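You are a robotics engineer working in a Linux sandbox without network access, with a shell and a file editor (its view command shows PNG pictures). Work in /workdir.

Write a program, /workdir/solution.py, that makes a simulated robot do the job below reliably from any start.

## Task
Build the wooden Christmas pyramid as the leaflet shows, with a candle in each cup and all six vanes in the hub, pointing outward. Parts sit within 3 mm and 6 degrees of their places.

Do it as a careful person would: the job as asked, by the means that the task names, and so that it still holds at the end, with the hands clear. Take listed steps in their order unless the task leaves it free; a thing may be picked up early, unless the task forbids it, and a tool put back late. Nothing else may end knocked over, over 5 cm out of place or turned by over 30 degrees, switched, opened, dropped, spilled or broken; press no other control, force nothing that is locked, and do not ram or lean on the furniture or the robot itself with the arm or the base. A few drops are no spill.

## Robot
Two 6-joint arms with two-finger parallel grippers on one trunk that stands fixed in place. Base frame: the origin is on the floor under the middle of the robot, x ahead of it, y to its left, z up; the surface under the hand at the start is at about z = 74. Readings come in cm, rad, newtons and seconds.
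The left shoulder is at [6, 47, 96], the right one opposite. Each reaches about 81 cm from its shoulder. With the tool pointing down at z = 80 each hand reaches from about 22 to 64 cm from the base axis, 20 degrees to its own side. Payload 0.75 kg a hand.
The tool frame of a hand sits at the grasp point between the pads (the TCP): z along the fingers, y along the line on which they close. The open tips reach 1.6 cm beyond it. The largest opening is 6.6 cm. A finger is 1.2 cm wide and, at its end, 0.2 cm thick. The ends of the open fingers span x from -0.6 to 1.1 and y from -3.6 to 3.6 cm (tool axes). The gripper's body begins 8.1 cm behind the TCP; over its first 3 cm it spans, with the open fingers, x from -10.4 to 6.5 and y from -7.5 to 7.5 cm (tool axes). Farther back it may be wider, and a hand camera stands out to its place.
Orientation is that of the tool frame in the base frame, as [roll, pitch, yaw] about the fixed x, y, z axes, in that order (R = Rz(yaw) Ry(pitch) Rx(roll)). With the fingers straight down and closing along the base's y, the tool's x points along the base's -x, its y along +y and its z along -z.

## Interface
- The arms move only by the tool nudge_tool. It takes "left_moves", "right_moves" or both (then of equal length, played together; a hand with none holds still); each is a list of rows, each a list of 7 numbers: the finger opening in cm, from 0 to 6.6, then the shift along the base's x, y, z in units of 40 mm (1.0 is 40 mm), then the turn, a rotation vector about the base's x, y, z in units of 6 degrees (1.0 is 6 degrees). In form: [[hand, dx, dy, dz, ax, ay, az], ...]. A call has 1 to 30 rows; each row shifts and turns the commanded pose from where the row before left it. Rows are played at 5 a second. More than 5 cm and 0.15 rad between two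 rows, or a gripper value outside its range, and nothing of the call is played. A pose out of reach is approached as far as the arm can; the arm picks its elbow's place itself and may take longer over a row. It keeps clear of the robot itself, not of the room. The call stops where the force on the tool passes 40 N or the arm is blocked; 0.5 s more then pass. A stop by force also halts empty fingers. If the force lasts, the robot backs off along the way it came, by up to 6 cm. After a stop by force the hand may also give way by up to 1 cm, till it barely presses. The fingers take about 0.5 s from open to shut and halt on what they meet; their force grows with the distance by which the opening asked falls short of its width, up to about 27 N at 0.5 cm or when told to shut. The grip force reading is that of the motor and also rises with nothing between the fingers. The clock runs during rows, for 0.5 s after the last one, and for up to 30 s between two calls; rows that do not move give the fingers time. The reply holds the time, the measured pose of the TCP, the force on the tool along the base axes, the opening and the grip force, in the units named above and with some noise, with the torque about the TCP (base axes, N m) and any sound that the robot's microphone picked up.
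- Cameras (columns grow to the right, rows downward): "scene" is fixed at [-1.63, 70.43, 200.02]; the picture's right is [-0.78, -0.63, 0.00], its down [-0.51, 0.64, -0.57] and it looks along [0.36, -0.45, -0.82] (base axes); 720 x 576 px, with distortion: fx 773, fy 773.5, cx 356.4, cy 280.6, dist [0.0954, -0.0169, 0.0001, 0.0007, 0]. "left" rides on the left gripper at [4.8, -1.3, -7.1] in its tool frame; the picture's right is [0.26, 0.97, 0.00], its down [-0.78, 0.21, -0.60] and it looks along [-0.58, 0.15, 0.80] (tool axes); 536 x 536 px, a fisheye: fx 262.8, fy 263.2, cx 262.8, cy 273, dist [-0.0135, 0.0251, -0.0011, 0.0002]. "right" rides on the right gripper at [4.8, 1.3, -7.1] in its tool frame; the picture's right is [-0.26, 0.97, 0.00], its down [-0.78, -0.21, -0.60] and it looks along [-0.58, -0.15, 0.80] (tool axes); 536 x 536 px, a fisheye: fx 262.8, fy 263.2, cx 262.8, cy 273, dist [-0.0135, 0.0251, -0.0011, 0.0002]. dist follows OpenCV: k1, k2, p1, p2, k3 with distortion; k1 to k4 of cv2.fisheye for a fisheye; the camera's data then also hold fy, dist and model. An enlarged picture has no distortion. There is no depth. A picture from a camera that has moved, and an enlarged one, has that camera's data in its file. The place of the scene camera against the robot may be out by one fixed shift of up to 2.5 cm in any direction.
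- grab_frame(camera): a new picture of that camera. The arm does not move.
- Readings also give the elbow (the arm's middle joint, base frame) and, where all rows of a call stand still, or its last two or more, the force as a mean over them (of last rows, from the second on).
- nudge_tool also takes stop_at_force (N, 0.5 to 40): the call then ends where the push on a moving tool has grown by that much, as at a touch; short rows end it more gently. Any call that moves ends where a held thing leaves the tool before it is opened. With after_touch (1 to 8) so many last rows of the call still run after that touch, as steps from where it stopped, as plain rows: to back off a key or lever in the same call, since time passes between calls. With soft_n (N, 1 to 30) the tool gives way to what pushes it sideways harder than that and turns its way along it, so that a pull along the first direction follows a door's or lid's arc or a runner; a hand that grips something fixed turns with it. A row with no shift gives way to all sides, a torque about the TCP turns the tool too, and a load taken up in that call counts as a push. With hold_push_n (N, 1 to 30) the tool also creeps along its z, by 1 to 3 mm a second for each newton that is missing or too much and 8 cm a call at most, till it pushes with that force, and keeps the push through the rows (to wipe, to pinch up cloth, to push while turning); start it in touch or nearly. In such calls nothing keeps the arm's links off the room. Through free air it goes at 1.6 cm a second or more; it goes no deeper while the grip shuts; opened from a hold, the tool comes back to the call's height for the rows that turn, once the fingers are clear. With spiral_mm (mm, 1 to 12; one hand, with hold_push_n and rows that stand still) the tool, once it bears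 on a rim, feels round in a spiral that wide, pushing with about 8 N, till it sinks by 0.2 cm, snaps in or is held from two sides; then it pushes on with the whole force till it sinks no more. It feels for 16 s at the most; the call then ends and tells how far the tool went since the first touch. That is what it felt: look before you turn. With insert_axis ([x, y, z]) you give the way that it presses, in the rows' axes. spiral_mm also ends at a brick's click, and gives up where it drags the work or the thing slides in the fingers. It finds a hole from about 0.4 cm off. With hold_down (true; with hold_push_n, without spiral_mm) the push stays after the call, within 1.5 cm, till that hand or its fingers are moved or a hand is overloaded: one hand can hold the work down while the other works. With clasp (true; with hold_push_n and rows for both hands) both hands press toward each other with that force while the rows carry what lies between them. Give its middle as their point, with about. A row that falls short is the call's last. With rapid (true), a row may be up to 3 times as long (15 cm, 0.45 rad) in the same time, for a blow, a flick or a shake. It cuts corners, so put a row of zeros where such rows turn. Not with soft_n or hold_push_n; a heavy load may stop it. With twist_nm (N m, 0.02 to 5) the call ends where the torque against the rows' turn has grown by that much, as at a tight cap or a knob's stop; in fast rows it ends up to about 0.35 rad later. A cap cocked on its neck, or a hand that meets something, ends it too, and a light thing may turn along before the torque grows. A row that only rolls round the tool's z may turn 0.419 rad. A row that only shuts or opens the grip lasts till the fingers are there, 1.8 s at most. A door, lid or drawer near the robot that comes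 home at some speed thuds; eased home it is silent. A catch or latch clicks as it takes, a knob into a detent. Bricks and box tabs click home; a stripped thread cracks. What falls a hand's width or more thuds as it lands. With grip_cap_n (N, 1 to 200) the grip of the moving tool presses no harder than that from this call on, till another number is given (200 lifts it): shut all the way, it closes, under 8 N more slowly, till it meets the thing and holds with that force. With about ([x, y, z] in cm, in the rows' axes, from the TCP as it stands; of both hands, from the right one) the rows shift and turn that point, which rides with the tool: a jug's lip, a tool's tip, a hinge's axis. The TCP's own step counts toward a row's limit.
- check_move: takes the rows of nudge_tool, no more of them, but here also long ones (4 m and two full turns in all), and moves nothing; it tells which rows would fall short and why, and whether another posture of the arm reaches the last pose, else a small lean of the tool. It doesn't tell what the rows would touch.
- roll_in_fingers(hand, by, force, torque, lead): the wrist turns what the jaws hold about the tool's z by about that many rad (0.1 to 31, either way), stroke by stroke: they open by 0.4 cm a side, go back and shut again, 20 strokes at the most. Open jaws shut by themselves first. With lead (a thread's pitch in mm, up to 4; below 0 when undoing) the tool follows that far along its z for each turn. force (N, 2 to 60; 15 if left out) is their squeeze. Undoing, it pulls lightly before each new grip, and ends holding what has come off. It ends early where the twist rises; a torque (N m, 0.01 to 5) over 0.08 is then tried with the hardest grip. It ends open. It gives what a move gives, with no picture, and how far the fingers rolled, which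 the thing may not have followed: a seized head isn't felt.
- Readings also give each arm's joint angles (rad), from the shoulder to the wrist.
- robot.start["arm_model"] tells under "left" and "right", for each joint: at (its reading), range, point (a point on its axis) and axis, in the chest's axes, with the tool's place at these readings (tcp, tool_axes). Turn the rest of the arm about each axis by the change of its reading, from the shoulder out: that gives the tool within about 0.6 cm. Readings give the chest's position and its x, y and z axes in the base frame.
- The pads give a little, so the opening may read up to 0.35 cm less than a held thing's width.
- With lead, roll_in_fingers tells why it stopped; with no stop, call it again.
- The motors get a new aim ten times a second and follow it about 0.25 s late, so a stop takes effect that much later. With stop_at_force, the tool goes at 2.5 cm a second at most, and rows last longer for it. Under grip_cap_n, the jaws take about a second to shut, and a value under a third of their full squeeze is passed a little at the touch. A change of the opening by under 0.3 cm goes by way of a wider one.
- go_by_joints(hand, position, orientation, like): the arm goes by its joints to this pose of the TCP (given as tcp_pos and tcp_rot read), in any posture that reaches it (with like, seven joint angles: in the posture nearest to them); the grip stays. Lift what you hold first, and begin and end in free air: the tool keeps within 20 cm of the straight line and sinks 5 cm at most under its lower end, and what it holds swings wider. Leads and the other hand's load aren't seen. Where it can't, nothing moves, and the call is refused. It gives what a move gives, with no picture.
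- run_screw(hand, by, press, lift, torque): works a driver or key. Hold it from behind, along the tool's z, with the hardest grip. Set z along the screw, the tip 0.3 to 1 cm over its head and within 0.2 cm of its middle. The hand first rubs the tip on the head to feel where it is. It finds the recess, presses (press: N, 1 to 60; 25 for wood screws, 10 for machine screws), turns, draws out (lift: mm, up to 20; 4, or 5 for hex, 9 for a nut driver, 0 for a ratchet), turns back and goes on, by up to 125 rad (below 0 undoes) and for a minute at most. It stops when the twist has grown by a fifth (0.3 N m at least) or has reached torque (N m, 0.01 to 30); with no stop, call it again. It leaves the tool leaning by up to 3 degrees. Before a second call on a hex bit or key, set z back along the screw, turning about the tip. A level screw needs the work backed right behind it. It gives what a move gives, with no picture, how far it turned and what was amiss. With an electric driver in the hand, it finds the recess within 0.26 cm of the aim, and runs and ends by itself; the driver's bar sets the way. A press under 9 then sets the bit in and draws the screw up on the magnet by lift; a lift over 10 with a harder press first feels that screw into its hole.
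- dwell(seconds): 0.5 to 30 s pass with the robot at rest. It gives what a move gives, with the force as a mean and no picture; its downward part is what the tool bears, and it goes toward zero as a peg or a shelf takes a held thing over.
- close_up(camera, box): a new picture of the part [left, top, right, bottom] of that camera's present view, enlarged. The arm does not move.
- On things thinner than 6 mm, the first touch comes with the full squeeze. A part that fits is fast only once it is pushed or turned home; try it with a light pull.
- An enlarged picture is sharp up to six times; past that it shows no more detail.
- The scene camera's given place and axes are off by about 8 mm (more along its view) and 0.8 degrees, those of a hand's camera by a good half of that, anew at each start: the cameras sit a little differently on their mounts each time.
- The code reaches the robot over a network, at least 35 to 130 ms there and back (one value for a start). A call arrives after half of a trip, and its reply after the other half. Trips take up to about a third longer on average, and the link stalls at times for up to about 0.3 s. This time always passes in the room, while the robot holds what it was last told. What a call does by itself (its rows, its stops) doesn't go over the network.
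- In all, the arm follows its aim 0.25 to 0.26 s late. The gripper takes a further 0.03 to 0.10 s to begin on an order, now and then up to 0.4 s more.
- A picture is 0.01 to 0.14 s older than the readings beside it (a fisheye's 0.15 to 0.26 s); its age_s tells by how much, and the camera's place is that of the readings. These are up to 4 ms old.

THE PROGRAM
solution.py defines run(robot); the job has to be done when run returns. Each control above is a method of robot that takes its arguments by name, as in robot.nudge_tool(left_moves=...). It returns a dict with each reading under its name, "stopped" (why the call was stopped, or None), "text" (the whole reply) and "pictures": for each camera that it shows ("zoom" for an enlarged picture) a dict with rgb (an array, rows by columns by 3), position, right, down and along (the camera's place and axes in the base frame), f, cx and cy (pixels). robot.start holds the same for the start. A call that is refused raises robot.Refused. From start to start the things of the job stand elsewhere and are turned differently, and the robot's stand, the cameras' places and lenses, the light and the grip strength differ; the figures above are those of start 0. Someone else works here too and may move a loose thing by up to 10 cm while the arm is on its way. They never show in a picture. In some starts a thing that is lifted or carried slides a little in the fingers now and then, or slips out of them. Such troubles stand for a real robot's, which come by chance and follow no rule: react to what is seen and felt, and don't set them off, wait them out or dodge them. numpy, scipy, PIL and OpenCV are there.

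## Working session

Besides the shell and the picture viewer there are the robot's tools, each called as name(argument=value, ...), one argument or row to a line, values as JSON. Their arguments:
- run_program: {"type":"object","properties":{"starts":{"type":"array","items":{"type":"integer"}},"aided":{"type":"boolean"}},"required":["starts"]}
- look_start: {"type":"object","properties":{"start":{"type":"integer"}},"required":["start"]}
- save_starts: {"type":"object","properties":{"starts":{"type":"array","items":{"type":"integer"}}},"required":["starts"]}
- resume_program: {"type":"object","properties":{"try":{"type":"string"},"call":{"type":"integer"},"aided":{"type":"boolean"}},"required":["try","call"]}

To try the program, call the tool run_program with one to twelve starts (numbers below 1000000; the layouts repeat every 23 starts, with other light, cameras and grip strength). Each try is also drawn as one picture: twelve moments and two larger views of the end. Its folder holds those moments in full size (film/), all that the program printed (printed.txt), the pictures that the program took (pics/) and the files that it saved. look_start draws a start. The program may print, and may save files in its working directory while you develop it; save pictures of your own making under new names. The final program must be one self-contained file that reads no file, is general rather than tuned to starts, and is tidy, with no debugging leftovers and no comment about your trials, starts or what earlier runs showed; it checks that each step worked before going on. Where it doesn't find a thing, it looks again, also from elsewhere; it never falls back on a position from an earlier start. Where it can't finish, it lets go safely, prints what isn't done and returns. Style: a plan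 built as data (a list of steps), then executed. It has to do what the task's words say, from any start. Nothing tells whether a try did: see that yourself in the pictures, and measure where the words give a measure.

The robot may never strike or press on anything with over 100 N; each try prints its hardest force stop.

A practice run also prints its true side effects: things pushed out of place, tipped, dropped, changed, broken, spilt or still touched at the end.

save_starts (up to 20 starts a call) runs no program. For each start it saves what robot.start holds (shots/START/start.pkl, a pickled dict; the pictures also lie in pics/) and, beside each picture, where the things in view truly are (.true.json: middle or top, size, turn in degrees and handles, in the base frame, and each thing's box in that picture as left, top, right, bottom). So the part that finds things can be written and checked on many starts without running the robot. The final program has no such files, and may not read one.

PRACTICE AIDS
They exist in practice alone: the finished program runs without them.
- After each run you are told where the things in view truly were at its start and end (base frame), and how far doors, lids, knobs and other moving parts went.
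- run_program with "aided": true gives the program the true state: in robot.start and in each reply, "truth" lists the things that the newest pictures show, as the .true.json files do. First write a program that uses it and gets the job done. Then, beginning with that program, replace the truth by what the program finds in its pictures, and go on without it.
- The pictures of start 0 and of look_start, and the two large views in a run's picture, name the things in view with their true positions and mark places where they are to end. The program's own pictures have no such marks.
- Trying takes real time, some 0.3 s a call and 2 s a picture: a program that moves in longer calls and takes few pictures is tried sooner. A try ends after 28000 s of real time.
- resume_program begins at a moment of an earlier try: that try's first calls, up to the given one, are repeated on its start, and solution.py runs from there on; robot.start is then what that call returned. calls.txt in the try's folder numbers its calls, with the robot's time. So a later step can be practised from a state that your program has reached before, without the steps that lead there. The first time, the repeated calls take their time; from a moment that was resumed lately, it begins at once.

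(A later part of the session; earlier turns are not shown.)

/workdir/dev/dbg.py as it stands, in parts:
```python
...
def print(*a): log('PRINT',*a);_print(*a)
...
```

run_program(
  starts=[103,104,105,106,107,108,109,110,111,112,113,114],
)

```text
start 103: the program ran to its end; ended at 1941 s after 1307 calls; force stops 0; side effects: none; picture: runs/029_start103/film.png
truly, at the start (base frame, cm): pyramid base middle [52.4, 0.5, 83.0], turned -93.0 degrees; small red candle middle [34.1, 32.6, 78.1], turned -96.0 degrees; small red candle middle [33.7, 28.6, 78.1], turned -96.0 degrees; small red candle middle [33.3, 24.7, 78.1], turned -96.0 degrees; small red candle middle [32.9, 20.7, 78.1], turned -96.0 degrees; carousel spindle middle [51.5, 20.4, 83.4], turned -130.0 degrees; turned fir middle [31.7, 10.7, 78.0], turned 111.0 degrees; red crossbar middle [64.7, 22.0, 74.6], turned -109.0 degrees; fan hub middle [57.9, -35.0, 76.6], turned -163.0 degrees; fan vane middle [43.2, -19.2, 76.6], turned -1.0 degrees; fan vane middle [33.6, -13.1, 75.0], turned -172.0 degrees; fan vane middle [62.0, -19.8, 75.0], turned 106.0 degrees; fan vane middle [47.3, -33.5, 75.0], turned -97.0 degrees; fan vane middle [33.5, -26.5, 75.0], turned -104.0 degrees; fan vane middle [39.1, -45.7, 76.1], turned 67.0 degrees; candle block middle [33.5, 26.7, 75.0], turned -96.0 degrees
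truly, at the end (base frame, cm): pyramid base middle [50.0, -3.8, 83.0], turned -83.0 degrees; small red candle middle [42.8, 1.9, 79.8], turned -54.0 degrees; small red candle middle [44.3, -11.0, 79.8], turned 157.0 degrees; small red candle middle [57.2, -9.5, 79.8], turned 171.0 degrees; small red candle middle [55.7, 3.3, 79.8], turned -9.0 degrees; carousel spindle middle [50.0, -3.8, 86.1], turned -140.0 degrees; turned fir middle [50.1, -3.8, 82.6], turned 28.0 degrees; red crossbar middle [50.1, -3.8, 91.1], turned -83.0 degrees; fan hub middle [50.0, -3.9, 95.8], turned -151.0 degrees; fan vane middle [49.9, -11.5, 95.5], turned -91.0 degrees; fan vane middle [56.7, -0.2, 95.5], turned 29.0 degrees; fan vane middle [43.6, 0.1, 95.5], turned 148.0 degrees; fan vane middle [50.2, 3.7, 95.5], turned 89.0 degrees; fan vane middle [56.5, -7.8, 95.5], turned -31.0 degrees; fan vane middle [43.3, -7.4, 95.5], turned -153.0 degrees; vane block middle [38.9, -31.6, 75.3], turned -91.0 degrees
Setback: the vane is not where it was
Setback: no free way for the right arm
Setback: no free way for the right arm
The pyramid is built.

start 104: the program ran to its end; ended at 1654 s after 1130 calls; force stops 0; side effects: none; picture: runs/029_start104/film.png
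truly, at the start (base frame, cm): pyramid base middle [50.2, 2.2, 83.0], turned -100.0 degrees; small red candle middle [34.3, 36.8, 78.1], turned -87.0 degrees; small red candle middle [34.5, 32.8, 78.1], turned -87.0 degrees; small red candle middle [34.7, 28.8, 78.1], turned -87.0 degrees; small red candle middle [34.9, 24.8, 78.1], turned -87.0 degrees; carousel spindle middle [46.4, 41.3, 83.9], turned 80.0 degrees; turned fir middle [43.3, 22.7, 78.0], turned 42.0 degrees; red crossbar middle [73.9, 32.3, 74.6], turned -40.0 degrees; fan hub middle [54.8, -20.3, 76.6], turned 129.0 degrees; fan vane middle [42.0, -13.9, 75.0], turned -31.0 degrees; fan vane middle [31.4, -31.2, 75.0], turned -106.0 degrees; fan vane middle [65.3, -20.1, 75.0], turned 89.0 degrees; fan vane middle [41.2, -31.5, 76.6], turned 0.0 degrees; fan vane middle [54.5, -38.5, 75.0], turned 159.0 degrees; fan vane middle [55.5, -53.7, 75.0], turned 24.0 degrees; candle block middle [34.6, 30.8, 75.0], turned -87.0 degrees
truly, at the end (base frame, cm): pyramid base middle [50.2, 2.2, 83.0], turned -100.0 degrees; small red candle middle [57.8, 7.5, 79.8], turned -54.0 degrees; small red candle middle [44.9, 9.7, 79.8], turned -144.0 degrees; small red candle middle [55.5, -5.4, 79.8], turned -130.0 degrees; small red candle middle [42.7, -3.1, 79.8], turned 108.0 degrees; carousel spindle middle [50.2, 2.2, 86.1], turned 164.0 degrees; turned fir middle [50.2, 2.2, 82.6], turned 136.0 degrees; red crossbar middle [50.3, 2.2, 91.1], turned -100.0 degrees; fan hub middle [50.2, 2.2, 95.8], turned -107.0 degrees; fan vane middle [52.5, 9.4, 95.5], turned 71.0 degrees; fan vane middle [45.0, 7.7, 95.5], turned 133.0 degrees; fan vane middle [47.9, -5.1, 95.5], turned -107.0 degrees; fan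 vane middle [42.8, 0.4, 95.5], turned -166.0 degrees; fan vane middle [57.6, 3.9, 95.5], turned 13.0 degrees; fan vane middle [55.3, -3.4, 95.5], turned -47.0 degrees; candle block middle [34.8, 30.8, 75.0], turned -89.0 degrees
The pyramid is built.

start 105: the program ran to its end; ended at 1960 s after 1304 calls; force stops 0; side effects: none; picture: runs/029_start105/film.png
truly, at the start (base frame, cm): pyramid base middle [55.5, -1.4, 83.0], turned 106.0 degrees; small red candle middle [33.7, 28.2, 78.1], turned -83.0 degrees; small red candle middle [34.1, 24.2, 78.1], turned -83.0 degrees; small red candle middle [34.6, 20.2, 78.1], turned -83.0 degrees; small red candle middle [35.0, 16.2, 78.1], turned -83.0 degrees; carousel spindle middle [65.6, 33.2, 83.4], turned -29.0 degrees; turned fir middle [36.7, -2.7, 78.0], turned 6.0 degrees; red crossbar middle [62.3, 16.8, 74.6], turned 10.0 degrees; fan hub middle [63.1, -25.6, 76.6], turned 24.0 degrees; fan vane middle [47.0, -27.7, 75.0], turned 75.0 degrees; fan vane middle [35.4, -17.5, 75.0], turned 59.0 degrees; fan vane middle [40.0, -57.2, 75.0], turned -162.0 degrees; fan vane middle [64.3, -38.4, 75.0], turned -46.0 degrees; fan vane middle [46.2, -44.1, 75.0], turned 80.0 degrees; fan vane middle [54.1, -41.1, 75.0], turned -93.0 degrees; candle block middle [34.3, 22.2, 75.0], turned -83.0 degrees
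truly, at the end (base frame, cm): pyramid base middle [51.7, -0.9, 83.0], turned 85.0 degrees; small red candle middle [45.8, 6.2, 79.8], turned -65.0 degrees; small red candle middle [58.8, 4.9, 79.8], turned -65.0 degrees; small red candle middle [57.5, -8.0, 79.8], turned -139.0 degrees; small red candle middle [44.6, -6.8, 79.8], turned 173.0 degrees; carousel spindle middle [51.6, -0.9, 86.1], turned -102.0 degrees; turned fir middle [51.6, -0.9, 82.6], turned -105.0 degrees; red crossbar middle [51.7, -1.0, 91.1], turned -95.0 degrees; fan hub middle [51.6, -0.9, 95.8], turned 83.0 degrees; fan vane middle [44.6, -3.8, 95.5], turned -158.0 degrees; fan vane middle [45.5, 3.6, 95.5], turned 143.0 degrees; fan vane middle [57.7, -5.5, 95.5], turned -37.0 degrees; fan vane middle [58.6, 2.0, 95.5], turned 22.0 degrees; fan vane middle [50.8, -8.5, 95.5], turned -96.0 degrees; fan vane middle [52.5, 6.6, 95.5], turned 83.0 degrees; vane block middle [37.1, -32.3, 75.3], turned -99.0 degrees
The pyramid is built.

start 106: the program ran to its end; ended at 1480 s after 1034 calls; force stops 0; side effects: none; picture: runs/029_start106/film.png
truly, at the start (base frame, cm): pyramid base middle [40.2, 11.8, 83.0], turned -74.0 degrees; small red candle middle [30.1, 44.4, 78.1], turned -83.0 degrees; small red candle middle [30.6, 40.4, 78.1], turned -83.0 degrees; small red candle middle [31.1, 36.5, 78.1], turned -83.0 degrees; small red candle middle [31.6, 32.5, 78.1], turned -83.0 degrees; carousel spindle middle [61.9, 51.2, 83.4], turned 171.0 degrees; turned fir middle [42.2, 47.6, 78.0], turned -52.0 degrees; red crossbar middle [59.2, 19.0, 74.6], turned 99.0 degrees; fan hub middle [55.9, -9.1, 76.6], turned -85.0 degrees; fan vane middle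 [44.4, -7.6, 75.0], turned -12.0 degrees; fan vane middle [32.3, -45.8, 75.0], turned -96.0 degrees; fan vane middle [35.4, -17.4, 76.6], turned 3.0 degrees; fan vane middle [47.2, -19.3, 75.0], turned 23.0 degrees; fan vane middle [57.7, -29.2, 75.0], turned 20.0 degrees; fan vane middle [44.0, -36.3, 75.0], turned -34.0 degrees; vane block middle [31.4, -20.2, 75.3], turned -87.0 degrees
truly, at the end (base frame, cm): pyramid base middle [40.2, 11.8, 83.0], turned -74.0 degrees; small red candle middle [35.7, 3.7, 79.8], turned 135.0 degrees; small red candle middle [32.2, 16.2, 79.8], turned -179.0 degrees; small red candle middle [48.2, 7.3, 79.8], turned 46.0 degrees; small red candle middle [44.7, 19.8, 79.8], turned -89.0 degrees; carousel spindle middle [40.2, 11.8, 86.1], turned 90.0 degrees; turned fir middle [40.2, 11.8, 82.6], turned -131.0 degrees; red crossbar middle [40.2, 11.8, 91.1], turned 106.0 degrees; fan hub middle [40.2, 11.8, 95.8], turned 33.0 degrees; fan vane middle [39.8, 19.4, 95.5], turned 93.0 degrees; fan vane middle [46.9, 8.3, 95.5], turned -27.0 degrees; fan vane middle [33.8, 7.7, 95.5], turned -147.0 degrees; fan vane middle [46.6, 15.8, 95.5], turned 33.0 degrees; fan vane middle [40.5, 4.2, 95.5], turned -87.0 degrees; fan vane middle [33.3, 15.1, 95.5], turned 155.0 degrees; candle block middle [30.9, 38.5, 75.0], turned -84.0 degrees
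The pyramid is built.

start 107: the program ran to its end; ended at 1675 s after 1122 calls; force stops 0; side effects: none; picture: runs/029_start107/film.png
truly, at the start (base frame, cm): pyramid base middle [54.4, 6.8, 83.0], turned 1.0 degrees; small red candle middle [35.3, 42.2, 78.1], turned -83.0 degrees; small red candle middle [35.7, 38.3, 78.1], turned -83.0 degrees; small red candle middle [36.2, 34.3, 78.1], turned -83.0 degrees; small red candle middle [36.6, 30.3, 78.1], turned -83.0 degrees; carousel spindle middle [69.5, 44.1, 83.9], turned -14.0 degrees; turned fir middle [55.8, 26.3, 78.0], turned 130.0 degrees; red crossbar middle [71.2, 28.2, 74.6], turned -48.0 degrees; fan hub middle [54.2, -16.5, 76.6], turned -66.0 degrees; fan vane middle [37.2, -3.5, 75.0], turned -132.0 degrees; fan vane middle [34.8, 16.9, 75.0], turned 165.0 degrees; fan vane middle [42.7, -29.3, 75.0], turned 85.0 degrees; fan vane middle [54.1, -40.1, 75.0], turned -9.0 degrees; fan vane middle [32.2, -22.6, 75.0], turned -98.0 degrees; fan vane middle [54.0, -35.8, 75.0], turned 172.0 degrees; vane block middle [37.0, -24.0, 75.3], turned -90.0 degrees
truly, at the end (base frame, cm): pyramid base middle [51.9, 6.6, 83.0], turned -10.0 degrees; small red candle middle [44.3, 1.4, 79.8], turned 109.0 degrees; small red candle middle [46.7, 14.1, 79.8], turned -25.0 degrees; small red candle middle [57.1, -1.0, 79.8], turned 170.0 degrees; small red candle middle [59.5, 11.8, 79.8], turned 112.0 degrees; carousel spindle middle [52.0, 6.6, 86.1], turned -92.0 degrees; turned fir middle [52.0, 6.6, 82.6], turned 136.0 degrees; red crossbar middle [52.0, 6.5, 91.1], turned -10.0 degrees; fan hub middle [51.9, 6.6, 95.8], turned 130.0 degrees; fan vane middle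 [56.9, 0.8, 95.5], turned -50.0 degrees; fan vane middle [54.5, 13.7, 95.5], turned 70.0 degrees; fan vane middle [59.4, 7.9, 95.5], turned 10.0 degrees; fan vane middle [47.0, 12.4, 95.5], turned 130.0 degrees; fan vane middle [49.5, -0.6, 95.5], turned -109.0 degrees; fan vane middle [44.5, 5.0, 95.5], turned -167.0 degrees; candle block middle [35.9, 36.3, 75.0], turned -83.0 degrees
The pyramid is built.

start 108: the program ran to its end; ended at 1626 s after 1127 calls; force stops 0; side effects: none; picture: runs/029_start108/film.png
truly, at the start (base frame, cm): pyramid base middle [47.0, 5.0, 83.0], turned -90.0 degrees; small red candle middle [27.3, 33.6, 78.1], turned -82.0 degrees; small red candle middle [27.9, 29.7, 78.1], turned -82.0 degrees; small red candle middle [28.4, 25.7, 78.1], turned -82.0 degrees; small red candle middle [29.0, 21.8, 78.1], turned -82.0 degrees; carousel spindle middle [40.2, 24.2, 83.9], turned -150.0 degrees; turned fir middle [63.6, 12.7, 78.0], turned 80.0 degrees; red crossbar middle [67.2, 33.2, 74.6], turned 17.0 degrees; fan hub middle [57.9, -19.6, 76.6], turned 51.0 degrees; fan vane middle [30.1, 1.9, 75.0], turned -137.0 degrees; fan vane middle [46.8, -13.8, 75.0], turned -82.0 degrees; fan vane middle [62.1, -31.8, 75.0], turned -36.0 degrees; fan vane middle [35.4, -25.0, 76.6], turned 2.0 degrees; fan vane middle [48.5, -32.8, 75.0], turned -30.0 degrees; fan vane middle [35.7, -35.0, 76.6], turned 2.0 degrees; candle block middle [28.1, 27.7, 75.0], turned -82.0 degrees
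truly, at the end (base frame, cm): pyramid base middle [47.0, 5.0, 83.0], turned -90.0 degrees; small red candle middle [40.5, -1.6, 79.8], turned 136.0 degrees; small red candle middle [53.6, 11.5, 79.8], turned 64.0 degrees; small red candle middle [53.5, -1.5, 79.8], turned -75.0 degrees; small red candle middle [40.5, 11.5, 79.8], turned -121.0 degrees; carousel spindle middle [47.1, 5.0, 86.1], turned -139.0 degrees; turned fir middle [47.0, 5.0, 82.6], turned 134.0 degrees; red crossbar middle [47.0, 4.9, 91.1], turned -90.0 degrees; fan hub middle [47.0, 5.0, 95.8], turned 100.0 degrees; fan vane middle [54.2, 2.4, 95.5], turned -20.0 degrees; fan vane middle [48.3, -2.5, 95.5], turned -80.0 degrees; fan vane middle [41.3, 0.0, 95.5], turned -138.0 degrees; fan vane middle [52.9, 9.9, 95.5], turned 40.0 degrees; fan vane middle [39.9, 7.4, 95.5], turned 163.0 degrees; fan vane middle [45.7, 12.5, 95.5], turned 100.0 degrees; candle block middle [28.2, 27.7, 75.0], turned -81.0 degrees
Setback: the right arm stopped in row 4 (right hand): the held thing left the tool; the commanded pose is now the measured one
The pyramid is built.

start 109: the program ran to its end; ended at 2079 s after 1318 calls; force stops 0; side effects: none; picture: runs/029_start109/film.png
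truly, at the start (base frame, cm): pyramid base middle [59.5, 6.6, 83.0], turned 89.0 degrees; small red candle middle [39.5, 41.6, 78.1], turned -86.0 degrees; small red candle middle [39.8, 37.6, 78.1], turned -86.0 degrees; small red candle middle [40.1, 33.7, 78.1], turned -86.0 degrees; small red candle middle [40.4, 29.7, 78.1], turned -86.0 degrees; carousel spindle middle [50.5, 35.0, 84.4], turned -98.0 degrees; turned fir middle [58.2, 23.2, 78.0], turned -99.0 degrees; red crossbar middle [66.7, 34.4, 74.6], turned -89.0 degrees; fan hub middle [63.0, -12.2, 76.6], turned 170.0 degrees; fan vane middle [49.2, -12.6, 76.6], turned -3.0 degrees; fan vane middle [51.7, -22.2, 75.0], turned -10.0 degrees; fan vane middle [38.0, -18.1, 75.0], turned -101.0 degrees; fan vane middle [72.8, -29.6, 75.0], turned 169.0 degrees; fan vane middle [38.1, 6.5, 75.0], turned 51.0 degrees; fan vane middle [47.7, -47.2, 75.0], turned -128.0 degrees; vane block middle [44.3, -24.9, 75.3], turned -93.0 degrees
truly, at the end (base frame, cm): pyramid base middle [52.6, 1.4, 83.0], turned 85.0 degrees; small red candle middle [59.8, 7.2, 79.8], turned -36.0 degrees; small red candle middle [58.5, -5.6, 79.8], turned 8.0 degrees; small red candle middle [45.6, -4.5, 79.8], turned 145.0 degrees; small red candle middle [46.8, 8.5, 79.8], turned -83.0 degrees; carousel spindle middle [52.6, 1.4, 86.1], turned 146.0 degrees; turned fir middle [52.6, 1.4, 82.6], turned -39.0 degrees; red crossbar middle [52.7, 1.4, 91.1], turned -95.0 degrees; fan hub middle [52.6, 1.3, 95.8], turned 19.0 degrees; fan vane middle [45.4, -1.1, 95.5], turned -161.0 degrees; fan vane middle [46.9, 6.3, 95.5], turned 139.0 degrees; fan vane middle [54.2, 8.7, 95.5], turned 78.0 degrees; fan vane middle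 [59.8, 3.7, 95.5], turned 19.0 degrees; fan vane middle [51.1, -6.1, 95.5], turned -101.0 degrees; fan vane middle [58.3, -3.7, 95.5], turned -41.0 degrees; candle block middle [40.0, 35.7, 75.0], turned -85.0 degrees
Setback: the left arm stopped in row 5 (left hand): the held thing left the tool; the commanded pose is now the measured one
Setback: the left arm fell short
Setback: the vane is not where it was
The pyramid is built.

start 110: the program ran to its end; ended at 1994 s after 1336 calls; force stops 0; side effects: none; picture: runs/029_start110/film.png
truly, at the start (base frame, cm): pyramid base middle [52.0, -5.0, 83.0], turned -90.0 degrees; small red candle middle [34.9, 28.7, 78.1], turned -90.0 degrees; small red candle middle [35.0, 24.7, 78.1], turned -90.0 degrees; small red candle middle [35.0, 20.7, 78.1], turned -90.0 degrees; small red candle middle [35.0, 16.7, 78.1], turned -90.0 degrees; carousel spindle middle [49.7, 33.5, 83.4], turned 138.0 degrees; turned fir middle [36.0, 2.2, 78.0], turned -19.0 degrees; red crossbar middle [65.8, 16.1, 74.6], turned 142.0 degrees; fan hub middle [61.9, -24.2, 76.6], turned -158.0 degrees; fan vane middle [40.1, -21.4, 76.6], turned 13.0 degrees; fan vane middle [41.2, -26.3, 76.6], turned 13.0 degrees; fan vane middle [60.2, -40.2, 75.0], turned 33.0 degrees; fan vane middle [43.4, -36.0, 76.6], turned 13.0 degrees; fan vane middle [33.6, -8.4, 75.0], turned 18.0 degrees; fan vane middle [37.5, -55.0, 75.0], turned 136.0 degrees; vane block middle [38.8, -34.5, 75.3], turned -77.0 degrees
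truly, at the end (base frame, cm): pyramid base middle [52.0, -5.0, 83.0], turned -90.0 degrees; small red candle middle [45.5, 1.5, 79.8], turned -45.0 degrees; small red candle middle [58.6, -11.5, 79.8], turned -122.0 degrees; small red candle middle [45.5, -11.6, 79.8], turned 120.0 degrees; small red candle middle [58.6, 1.5, 79.8], turned 135.0 degrees; carousel spindle middle [52.1, -5.0, 86.1], turned 34.0 degrees; turned fir middle [52.0, -5.0, 82.6], turned -136.0 degrees; red crossbar middle [52.1, -5.0, 91.1], turned 90.0 degrees; fan hub middle [52.0, -5.0, 95.8], turned 105.0 degrees; fan vane middle [50.2, 2.3, 95.5], turned 104.0 degrees; fan vane middle [44.8, -2.9, 95.5], turned 162.0 degrees; fan vane middle [57.4, 0.3, 95.5], turned 45.0 degrees; fan vane middle [46.7, -10.4, 95.5], turned -135.0 degrees; fan vane middle [54.0, -12.4, 95.5], turned -75.0 degrees; fan vane middle [59.4, -7.0, 95.5], turned -15.0 degrees; vane block middle [38.6, -34.5, 75.3], turned -77.0 degrees
Setback: the hub is not where it was
Setback: the right arm stopped in row 4 (right hand): the held thing left the tool; the commanded pose is now the measured one
The pyramid is built.

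start 111: the program ran to its end; ended at 1812 s after 1215 calls; force stops 0; side effects: none; picture: runs/029_start111/film.png
truly, at the start (base frame, cm): pyramid base middle [56.5, 1.6, 83.0], turned -114.0 degrees; small red candle middle [34.4, 27.4, 78.1], turned -92.0 degrees; small red candle middle [34.3, 23.4, 78.1], turned -92.0 degrees; small red candle middle [34.2, 19.4, 78.1], turned -92.0 degrees; small red candle middle [34.1, 15.4, 78.1], turned -92.0 degrees; carousel spindle middle [65.5, 34.7, 83.4], turned -60.0 degrees; turned fir middle [36.1, 7.4, 78.0], turned -179.0 degrees; red crossbar middle [44.7, 30.4, 74.6], turned -83.0 degrees; fan hub middle [57.0, -20.6, 76.6], turned 88.0 degrees; fan vane middle [32.1, -7.0, 75.0], turned 152.0 degrees; fan vane middle [41.2, -21.5, 76.6], turned 0.0 degrees; fan vane middle [47.0, -33.2, 75.0], turned 53.0 degrees; fan vane middle [66.4, -32.1, 75.0], turned 111.0 degrees; fan vane middle [30.1, -24.8, 75.0], turned 81.0 degrees; fan vane middle [44.7, -48.0, 75.0], turned -168.0 degrees; vane block middle [37.0, -29.0, 75.3], turned -90.0 degrees
truly, at the end (base frame, cm): pyramid base middle [51.3, -0.2, 83.0], turned -86.0 degrees; small red candle middle [44.3, 5.8, 79.8], turned -70.0 degrees; small red candle middle [58.2, -6.2, 79.8], turned -131.0 degrees; small red candle middle [45.3, -7.2, 79.8], turned 155.0 degrees; small red candle middle [57.3, 6.7, 79.8], turned 139.0 degrees; carousel spindle middle [51.3, -0.2, 86.1], turned -82.0 degrees; turned fir middle [51.3, -0.2, 82.6], turned -27.0 degrees; red crossbar middle [51.3, -0.2, 91.1], turned -86.0 degrees; fan hub middle [51.3, -0.2, 95.8], turned -32.0 degrees; fan vane middle [44.9, 3.8, 95.5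], turned 148.0 degrees; fan vane middle [44.7, -3.9, 95.5], turned -151.0 degrees; fan vane middle [51.2, -7.8, 95.5], turned -90.0 degrees; fan vane middle [58.0, 3.4, 95.5], turned 28.0 degrees; fan vane middle [57.8, -4.1, 95.5], turned -30.0 degrees; fan vane middle [51.6, 7.4, 95.5], turned 88.0 degrees; vane block middle [37.0, -29.0, 75.3], turned -90.0 degrees
Setback: the jaws missed the vane
Setback: the left arm fell short
The pyramid is built.

start 112: the program ran to its end; ended at 1954 s after 1311 calls; force stops 0; side effects: none; picture: runs/029_start112/film.png
truly, at the start (base frame, cm): pyramid base middle [54.0, -0.8, 83.0], turned -8.0 degrees; small red candle middle [34.5, 28.3, 78.1], turned -73.0 degrees; small red candle middle [35.7, 24.5, 78.1], turned -73.0 degrees; small red candle middle [36.9, 20.7, 78.1], turned -73.0 degrees; small red candle middle [38.1, 16.9, 78.1], turned -73.0 degrees; carousel spindle middle [56.9, 42.6, 83.4], turned 111.0 degrees; turned fir middle [48.9, 21.1, 78.0], turned -47.0 degrees; red crossbar middle [69.4, 27.4, 74.6], turned 100.0 degrees; fan hub middle [58.7, -22.9, 76.6], turned 164.0 degrees; fan vane middle [32.8, -13.9, 75.0], turned -154.0 degrees; fan vane middle [61.1, -38.3, 75.0], turned 78.0 degrees; fan vane middle [43.7, -57.4, 75.0], turned 167.0 degrees; fan vane middle [45.7, -23.1, 75.0], turned 72.0 degrees; fan vane middle [34.6, -3.0, 75.0], turned 39.0 degrees; fan vane middle [54.1, -37.3, 75.0], turned -128.0 degrees; candle block middle [36.3, 22.6, 75.0], turned -73.0 degrees
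truly, at the end (base frame, cm): pyramid base middle [54.1, -0.8, 83.0], turned -8.0 degrees; small red candle middle [46.7, -6.4, 79.8], turned 67.0 degrees; small red candle middle [61.4, 4.6, 79.8], turned 157.0 degrees; small red candle middle [59.6, -8.2, 79.8], turned -113.0 degrees; small red candle middle [48.6, 6.5, 79.8], turned -81.0 degrees; carousel spindle middle [54.0, -0.8, 86.1], turned 72.0 degrees; turned fir middle [54.1, -0.8, 82.6], turned -144.0 degrees; red crossbar middle [54.1, -0.9, 91.1], turned -8.0 degrees; fan hub middle [54.0, -0.8, 95.8], turned -49.0 degrees; fan vane middle [49.0, 4.9, 95.5], turned 131.0 degrees; fan vane middle [51.7, -8.0, 95.5], turned -107.0 degrees; fan vane middle [59.1, -6.5, 95.5], turned -48.0 degrees; fan vane middle [61.5, 0.7, 95.5], turned 11.0 degrees; fan vane middle [56.5, 6.4, 95.5], turned 71.0 degrees; fan vane middle [46.6, -2.2, 95.5], turned -169.0 degrees; vane block middle [37.0, -29.0, 75.3], turned -90.0 degrees
Setback: the spindle is not where it was
Setback: the spindle is not where it was
The pyramid is built.

start 113: the program ran to its end; ended at 1879 s after 1274 calls; force stops 0; side effects: none; picture: runs/029_start113/film.png
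truly, at the start (base frame, cm): pyramid base middle [49.8, -5.7, 83.0], turned 80.0 degrees; small red candle middle [34.0, 30.8, 78.1], turned -94.0 degrees; small red candle middle [33.8, 26.8, 78.1], turned -94.0 degrees; small red candle middle [33.5, 22.8, 78.1], turned -94.0 degrees; small red candle middle [33.2, 18.8, 78.1], turned -94.0 degrees; carousel spindle middle [47.4, 25.5, 84.4], turned -96.0 degrees; turned fir middle [39.2, 39.4, 78.0], turned -53.0 degrees; red crossbar middle [53.8, 16.6, 74.6], turned 178.0 degrees; fan hub middle [30.4, -12.1, 76.6], turned 85.0 degrees; fan vane middle [25.5, -27.8, 75.0], turned 87.0 degrees; fan vane middle [30.5, 1.7, 75.0], turned -62.0 degrees; fan vane middle [53.9, -57.6, 75.0], turned -129.0 degrees; fan vane middle [41.0, -41.9, 75.0], turned -178.0 degrees; fan vane middle [50.8, -25.6, 75.0], turned 100.0 degrees; fan vane middle [28.1, -48.5, 75.0], turned -92.0 degrees; candle block middle [33.6, 24.8, 75.0], turned -94.0 degrees
truly, at the end (base frame, cm): pyramid base middle [46.6, -3.1, 83.0], turned 63.0 degrees; small red candle middle [37.9, -5.9, 79.8], turned -57.0 degrees; small red candle middle [43.8, 5.7, 79.8], turned -131.0 degrees; small red candle middle [55.4, -0.1, 79.8], turned -134.0 degrees; small red candle middle [49.6, -11.8, 79.8], turned -86.0 degrees; carousel spindle middle [46.6, -3.1, 86.1], turned -10.0 degrees; turned fir middle [46.7, -3.1, 82.6], turned 175.0 degrees; red crossbar middle [46.7, -3.1, 91.1], turned 63.0 degrees; fan hub middle [46.6, -3.0, 95.8], turned 13.0 degrees; fan vane middle [54.0, -1.4, 95.5], turned 13.0 degrees; fan vane middle [39.2, -4.6, 95.5], turned -169.0 degrees; fan vane middle [51.8, -8.6, 95.5], turned -47.0 degrees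; fan vane middle [48.8, 4.2, 95.5], turned 73.0 degrees; fan vane middle [44.4, -10.3, 95.5], turned -107.0 degrees; fan vane middle [41.4, 2.5, 95.5], turned 133.0 degrees; vane block middle [33.2, -34.0, 75.3], turned -85.0 degrees
The pyramid is built.

start 114: the program ran to its end; ended at 1946 s after 1323 calls; force stops 0; side effects: none; picture: runs/029_start114/film.png
truly, at the start (base frame, cm): pyramid base middle [51.4, 0.7, 83.0], turned -93.0 degrees; small red candle middle [33.3, 27.8, 78.1], turned -95.0 degrees; small red candle middle [32.9, 23.8, 78.1], turned -95.0 degrees; small red candle middle [32.6, 19.9, 78.1], turned -95.0 degrees; small red candle middle [32.2, 15.9, 78.1], turned -95.0 degrees; carousel spindle middle [47.0, 20.4, 83.9], turned -72.0 degrees; turned fir middle [41.5, 42.7, 78.0], turned 41.0 degrees; red crossbar middle [66.5, 22.6, 74.6], turned 86.0 degrees; fan hub middle [62.7, -29.6, 76.6], turned 7.0 degrees; fan vane middle [32.7, -46.7, 75.0], turned -93.0 degrees; fan vane middle [34.1, -9.5, 75.0], turned -139.0 degrees; fan vane middle [31.2, 4.6, 75.0], turned 76.0 degrees; fan vane middle [62.9, -17.8, 75.0], turned -21.0 degrees; fan vane middle [41.2, -36.5, 76.6], turned 0.0 degrees; fan vane middle [54.3, -44.0, 75.0], turned 144.0 degrees; candle block middle [32.7, 21.8, 75.0], turned -95.0 degrees
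truly, at the end (base frame, cm): pyramid base middle [51.4, 0.7, 83.0], turned -93.0 degrees; small red candle middle [45.3, 7.5, 79.8], turned -152.0 degrees; small red candle middle [57.5, -6.2, 79.8], turned -127.0 degrees; small red candle middle [44.6, -5.5, 79.8], turned 159.0 degrees; small red candle middle [58.3, 6.8, 79.8], turned 117.0 degrees; carousel spindle middle [51.4, 0.7, 86.1], turned -146.0 degrees; turned fir middle [51.5, 0.7, 82.6], turned -83.0 degrees; red crossbar middle [51.5, 0.6, 91.1], turned 87.0 degrees; fan hub middle [51.4, 0.7, 95.8], turned 156.0 degrees; fan vane middle [44.5, 3.7, 95.5], turned 158.0 degrees; fan vane middle [57.6, 5.1, 95.5], turned 36.0 degrees; fan vane middle [58.4, -2.4, 95.5], turned -24.0 degrees; fan vane middle [52.2, -6.8, 95.5], turned -84.0 degrees; fan vane middle [50.6, 8.2, 95.5], turned 97.0 degrees; fan vane middle [45.3, -3.8, 95.5], turned -144.0 degrees; vane block middle [37.0, -29.0, 75.3], turned -90.0 degrees
The pyramid is built.
```

```bash
cd /workdir && cat src/30_parts.py src/32_steps.py && cat > dev/chk.py <<'E'
import numpy as np,sys
R={103:"50.0 -3.9 -151|49.9 -11.5 -91|56.7 -0.2 29|43.6 0.1 148|50.2 3.7 89|56.5 -7.8 -31|43.3 -7.4 -153",
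104:"50.2 2.2 -107|52.5 9.4 71|45.0 7.7 133|47.9 -5.1 -107|42.8 0.4 -166|57.6 3.9 13|55.3 -3.4 -47",
105:"51.6 -0.9 83|44.6 -3.8 -158|45.5 3.6 143|57.7 -5.5 -37|58.6 2.0 22|50.8 -8.5 -96|52.5 6.6 83",
106:"40.2 11.8 33|39.8 19.4 93|46.9 8.3 -27|33.8 7.7 -147|46.6 15.8 33|40.5 4.2 -87|33.3 15.1 155",
107:"51.9 6.6 130|56.9 0.8 -50|54.5 13.7 70|59.4 7.9 10|47.0 12.4 130|49.5 -0.6 -109|44.5 5.0 -167",
108:"47.0 5.0 100|54.2 2.4 -20|48.3 -2.5 -80|41.3 0.0 -138|52.9 9.9 40|39.9 7.4 163|45.7 12.5 100",
109:"52.6 1.3 19|45.4 -1.1 -161|46.9 6.3 139|54.2 8.7 78|59.8 3.7 19|51.1 -6.1 -101|58.3 -3.7 -41",
110:"52.0 -5.0 105|50.2 2.3 104|44.8 -2.9 162|57.4 0.3 45|46.7 -10.4 -135|54.0 -12.4 -75|59.4 -7.0 -15",
111:"51.3 -0.2 -32|44.9 3.8 148|44.7 -3.9 -151|51.2 -7.8 -90|58.0 3.4 28|57.8 -4.1 -30|51.6 7.4 88",
112:"54.0 -0.8 -49|49.0 4.9 131|51.7 -8.0 -107|59.1 -6.5 -48|61.5 0.7 11|56.5 6.4 71|46.6 -2.2 -169",
113:"46.6 -3.0 13|54.0 -1.4 13|39.2 -4.6 -169|51.8 -8.6 -47|48.8 4.2 73|44.4 -10.3 -107|41.4 2.5 133",
114:"51.4 0.7 156|44.5 3.7 158|57.6 5.1 36|58.4 -2.4 -24|52.2 -6.8 -84|50.6 8.2 97|45.3 -3.8 -144"}
for k,s in R.items():
    a=np.array([list(map(float,p.split())) for p in s.split('|')]);h,v=a[0],a[1:]
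    dy=(v[:,2]-h[2]+30)%60-30;nom=np.radians(v[:,2]-dy)
    off=np.hypot(*(v[:,:2]-h[:2]-7.58*np.c_[np.cos(nom),np.sin(nom)]).T)*10
    print(k,'slots',len(set(np.round((v[:,2]-h[2])/60).astype(int)%6)),'yaw',dy,'middle mm',off.round(1))
E
python3 dev/chk.py
python3 - <<'E'
from PIL import Image
import glob
fs=sorted(glob.glob('/workdir/runs/029_*/film.png'))
M=Image.new('RGB',(4*400,3*320))
for i,f in enumerate(fs):
    last=sorted(glob.glob(f[:-4]+'/*'))
    if i==0: print(last)
    M.paste(Image.open(f).crop((70,600,570,1000)).resize((400,320)),(i%4*400,i//4*320))
M.save('/workdir/m.png')
E
```

```text
# ---------------------------------------------------------------- the kit

KIT = ["base", "leaflet", "fir", "crossbar", "spindle", "rack", "holder",
       *["candle"] * 4, "hub", "stand", *["vane"] * 6]
BASE_RADIUS = 10.97
CUPS = 9.2 * ring(4, 0.5)
CUP_FLOOR, CUP_RIM = 2.2, 3.7
POST_X, POST_SHOULDER, POST_TOP = 6.4, 16.5, 18.1
SPINDLE_LENGTH, CAROUSEL_TOP = 19.8, 2.4
HUB_TOP, HUB_BORE, TAB = 2.2, 2.75, 1.9
SLOTS = [pose(turn(Z * k * 60 * DEG)) @ pose(p=[3.4, 0, HUB_TOP]) for k in range(6)]
RACK_SLOTS = [pose(turn(Z * 90 * DEG), [x, 0, 2.6]) for x in np.arange(-12.5, 13, 5)]
CANDLE_HOLES = [pose(p=[x, 0, 0.5]) for x in (-6, -2, 2, 6)]
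HOMES = {"candle": ("holder", CANDLE_HOLES),
         "vane": ("rack", [slot @ pose(turn(Z * way)) for slot in RACK_SLOTS for way in (0, np.pi)])}
BLADE = pose(turn(X * 32 * DEG), [0, 0, 0.9])


def make_shapes():
    base = Shape().turned([(BASE_RADIUS, 0), (BASE_RADIUS, 1.35), (10.49, 2.2)], DARK)
    for at in CUPS:
        base.turned([(1.43, 2.24), (1.43, 2.32), (1.04, 2.32), (1.04, CUP_RIM)], BRASS, at).bore(at + CUP_RIM * Z, 0.72)
    for x in (-POST_X, POST_X):
        base.turned([(0.89, 2.2), (0.89, 4), (0.65, 4.7), (0.85, 7), (0.65, 14), (0.89, 15), (0.89, POST_SHOULDER),
                     (0.39, POST_SHOULDER), (0.39, 17.96), (0.26, POST_TOP)], PALE, x * X)
    base.turned([(1.075, 2.2), (1.075, CUP_RIM)], BRASS).bore(CUP_RIM * Z, 0.515)
    candle = Shape().turned([(0.59, 0), (0.69, 0.12), (0.69, 6.4), (0.2, 7.2)], RED)
    spindle = Shape().turned([(0.36, 0), (0.49, 0.14), (0.49, 1.6), (4.79, 1.6), (4.79, CAROUSEL_TOP),
                              (0.49, CAROUSEL_TOP), (0.49, 19.66), (0.36, SPINDLE_LENGTH)], PALE)
    fir = Shape().turned([(2.6, 0), (2.6, 0.88), (1.98, 2), (2.2, 2), (2.2, 2.88), (1.62, 4), (1.8, 4), (1.8, 4.88),
                          (1.18, 6), (1.3, 6), (1.3, 6.88), (0.7, 8)], GREEN).bore(8 * Z, 0.56).bore(0 * Z, 0.6, -Z)
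    bar = Shape().box([-8, -1.3, 0], [8, 1.3, 1.2], RED)
    for x, radius in ((-POST_X, 0.45), (0, 0.57), (POST_X, 0.45)):
        bar.bore(x * X + 1.2 * Z, radius)
    hub = Shape().turned([(4.6, 0), (4.6, 2.11), (4.5, HUB_TOP), (1.09, HUB_TOP), (1.09, 4.58), (0.4, 5.2)], DARK)
    for slot in SLOTS:
        hub.slot(slot, 1.46, 0.47)
    vane = Shape().box([-0.9, -0.585, 0], [1.5, 0.585, 1.6], PALE, 0.06)
    vane.box([-0.7, -0.18, -TAB], [0.7, 0.18, 0], PALE, 0.05)
    half = [(1.49, 0.55), (7.39, 2.1), (8.91, 1.43), (9.2, 1.0)]
    vane.prism([(x, -y) for x, y in half] + half[::-1], -0.13, 0.13, PALE, BLADE, 0.04)
    rack = Shape().box([-14.5, -2, 0], [14.5, 2, 0.5], PALE, 0.05)
    rack.box([-14.5, -1.75, 0.5], [14.5, 1.75, 2.6], PALE, 0.05)
    for slot in RACK_SLOTS:
        rack.slot(slot, 1.55, 0.5)
    holder = Shape().box([-8.5, -2.2, 0], [8.5, 2.2, 2], PALE)
    for hole in CANDLE_HOLES:
        holder.bore(hole[:3, 3] + 1.5 * Z, 0.82)
    stand = Shape().box([-3.5, -3.5, 0], [3.5, 3.5, 2], PALE).bore(2 * Z, 0.62)
    propped = pose(turn(-Y * 61.5 * DEG), 0.2 * Z)
    leaflet = Shape().prism([(0, -21), (29.7, -21), (29.7, 21), (0, 21)], 0, 0.1, PAPER, propped)
    leaflet.skin = [skin[(skin[:, 2] < 4) & (skin[:, 5] > -0.1)] for skin in leaflet.skin]
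    shapes = dict(base=base, candle=candle, spindle=spindle, fir=fir, crossbar=bar, hub=hub, vane=vane,
                  rack=rack, holder=holder, stand=stand, leaflet=leaflet)
    for part in (candle, spindle, fir, bar, hub, vane):
        part.portable = True
    spindle.rocking = vane.rocking = 0.02
    hub.play, vane.play, candle.play = np.array([0.015, 0.015, 0.04]), np.full(3, 0.015), np.full(3, 0.003)
    return {kind: shape.done() for kind, shape in shapes.items()}


SHAPES = make_shapes()
# ---------------------------------------------------------------- the leaflet's steps

Step = namedtuple("Step", "name part host places mouths")
CUP_SEATS = [pose(p=cup + CUP_FLOOR * Z) for cup in CUPS]
PLAN = [
    *[Step(f"candle {k + 1} in a cup", "candle", "base", CUP_SEATS, [CUP_RIM - CUP_FLOOR]) for k in range(4)],
    Step("spindle in the bearing", "spindle", "base", [pose(p=CUP_FLOOR * Z)], [14.6, CUP_RIM - CUP_FLOOR]),
    Step("fir over the spindle", "fir", "base", [pose(p=(CUP_FLOOR + CAROUSEL_TOP) * Z)],
         [SPINDLE_LENGTH - CAROUSEL_TOP]),
    Step("crossbar on the posts", "crossbar", "base", [pose(p=POST_SHOULDER * Z)],
         [CUP_FLOOR + SPINDLE_LENGTH - POST_SHOULDER, POST_TOP - POST_SHOULDER]),
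    Step("hub on the spindle", "hub", "base", [pose(p=(CUP_FLOOR + SPINDLE_LENGTH - HUB_BORE) * Z)], [HUB_BORE]),
    *[Step(f"vane {k + 1} in the hub", "vane", "hub", SLOTS, [TAB]) for k in range(6)],
]


class Seat(namedtuple("Seat", "host local mouths spin", defaults=[0.0])):
    """A part's place on its host, once that is turned by spin.

    The mouths are the heights above it at which the part, on its way down, enters something or goes over it.
    """

    @property
    def T(self):
        return self.host.T @ pose(about_z(self.spin)) @ self.local

    def holds(self, thing, height=0.28, degrees=6.0):
        """Whether the thing is in this seat, and neither higher nor more tilted than that."""
        there = inverse(self.T) @ thing.T
        spin = 0 if thing.shape.round else min(angle(there[:3, 0], T[:3, 0]) for T in SYMMETRIES[thing.kind])
        engaged = norm(there[:2, 3]) < 0.8 and spin < 15 * DEG
        return engaged and -0.8 < there[2, 3] < height and angle(there[:3, 2], Z) < degrees * DEG


def free_seats(cell, step):
    taken = [thing.seat.local for thing in cell.all(step.part) if thing.seat]
    return [Seat(host, local, step.mouths) for host in cell.all(step.host) for local in step.places
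            if not any(local is T for T in taken)]


103 slots 6 yaw [ 0.  0. -1.  0.  0. -2.] middle mm [0.4 0.7 1.4 0.7 0.  1.9]
104 slots 6 yaw [-2.  0.  0.  1.  0.  0.] middle mm [1.  0.5 1.  1.  0.2 0.9]
105 slots 6 yaw [-1.  0.  0. -1.  1.  0.] middle mm [0.7 0.8 0.6 0.7 1.5 0.3]
106 slots 6 yaw [0. 0. 0. 0. 0. 2.] middle mm [0.3 0.8 0.5 1.4 1.  2. ]
107 slots 6 yaw [0. 0. 0. 0. 1. 3.] middle mm [1.3 0.2 0.4 0.3 2.1 2.9]
108 slots 6 yaw [0. 0. 2. 0. 3. 0.] middle mm [0.8 0.4 1.7 1.  1.9 0.4]
109 slots 6 yaw [ 0.  0. -1.  0.  0.  0.] middle mm [0.8 0.3 1.6 0.8 0.7 0.3]
110 slots 6 yaw [-1. -3.  0.  0.  0.  0.] middle mm [1.6 1.8 0.7 0.7 0.9 0.9]
111 slots 6 yaw [0. 1. 2. 0. 2. 0.] middle mm [0.3 1.7 1.7 0.4 1.4 0.4]
112 slots 6 yaw [0. 2. 1. 0. 0. 0.] middle mm [0.3 1.7 1.3 0.8 0.5 0.6]
113 slots 6 yaw [ 0. -2.  0.  0.  0.  0.] middle mm [1.1 1.1 0.6 0.5 0.5 0.5]
114 slots 6 yaw [2. 0. 0. 0. 1. 0.] middle mm [0.9 0.9 0.8 0.4 0.4 0.6]
['/workdir/runs/029_start103/film/00_0s.png', '/workdir/runs/029_start103/film/01_54s.png', '/workdir/runs/029_start103/film/02_123s.png', '/workdir/runs/029_start103/film/03_186s.png', '/workdir/runs/029_start103/film/04_287s.png', '/workdir/runs/029_start103/film/05_449s.png', '/workdir/runs/029_start103/film/06_687s.png', '/workdir/runs/029_start103/film/07_893s.png', '/workdir/runs/029_start103/film/08_1099s.png', '/workdir/runs/029_start103/film/09_1303s.png', '/workdir/runs/029_start103/film/10_1608s.png', '/workdir/runs/029_start103/film/11_1941s.png']
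```

View /workdir/m.png

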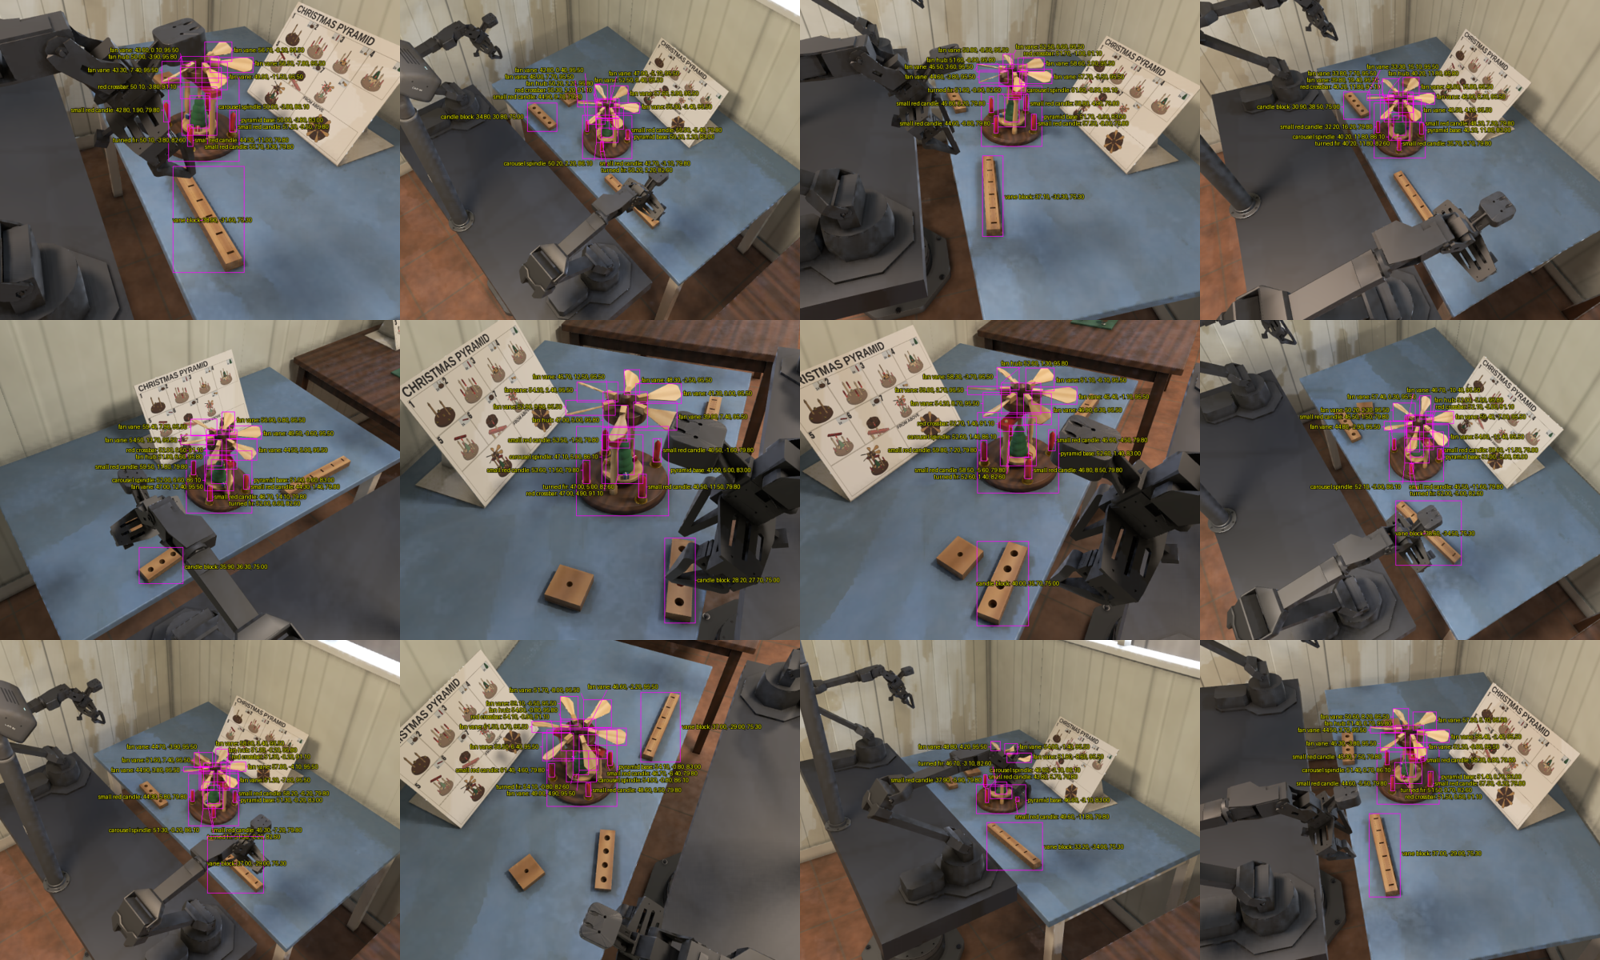

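```bash
cd /workdir && tail -22 runs/029_start103/calls.txt | tr '\n' ';'; ls runs/029_start103 runs/029_start103/pics | tail -8
```

```text
1286 1902.7 s nudge_tool;1287 1904.0 s nudge_tool;1288 1905.0 s nudge_tool;1289 1906.2 s nudge_tool;1290 1908.4 s nudge_tool;1291 1909.6 s dwell;1292 1909.7 s close_up;1293 1910.8 s dwell;1294 1910.9 s close_up;1295 1916.9 s nudge_tool;1296 1920.4 s nudge_tool;1297 1921.5 s dwell;1298 1921.5 s close_up;1299 1922.7 s dwell;1300 1922.8 s close_up;1301 1928.9 s nudge_tool;1302 1934.1 s nudge_tool;1303 1935.2 s dwell;1304 1935.3 s close_up;1305 1936.4 s dwell;1306 1936.5 s close_up;1307 1941.3 s nudge_tool;988_zoom.json
988_zoom.png
990_right.json
990_right.png
996_zoom.json
996_zoom.png
998_zoom.json
998_zoom.png
```

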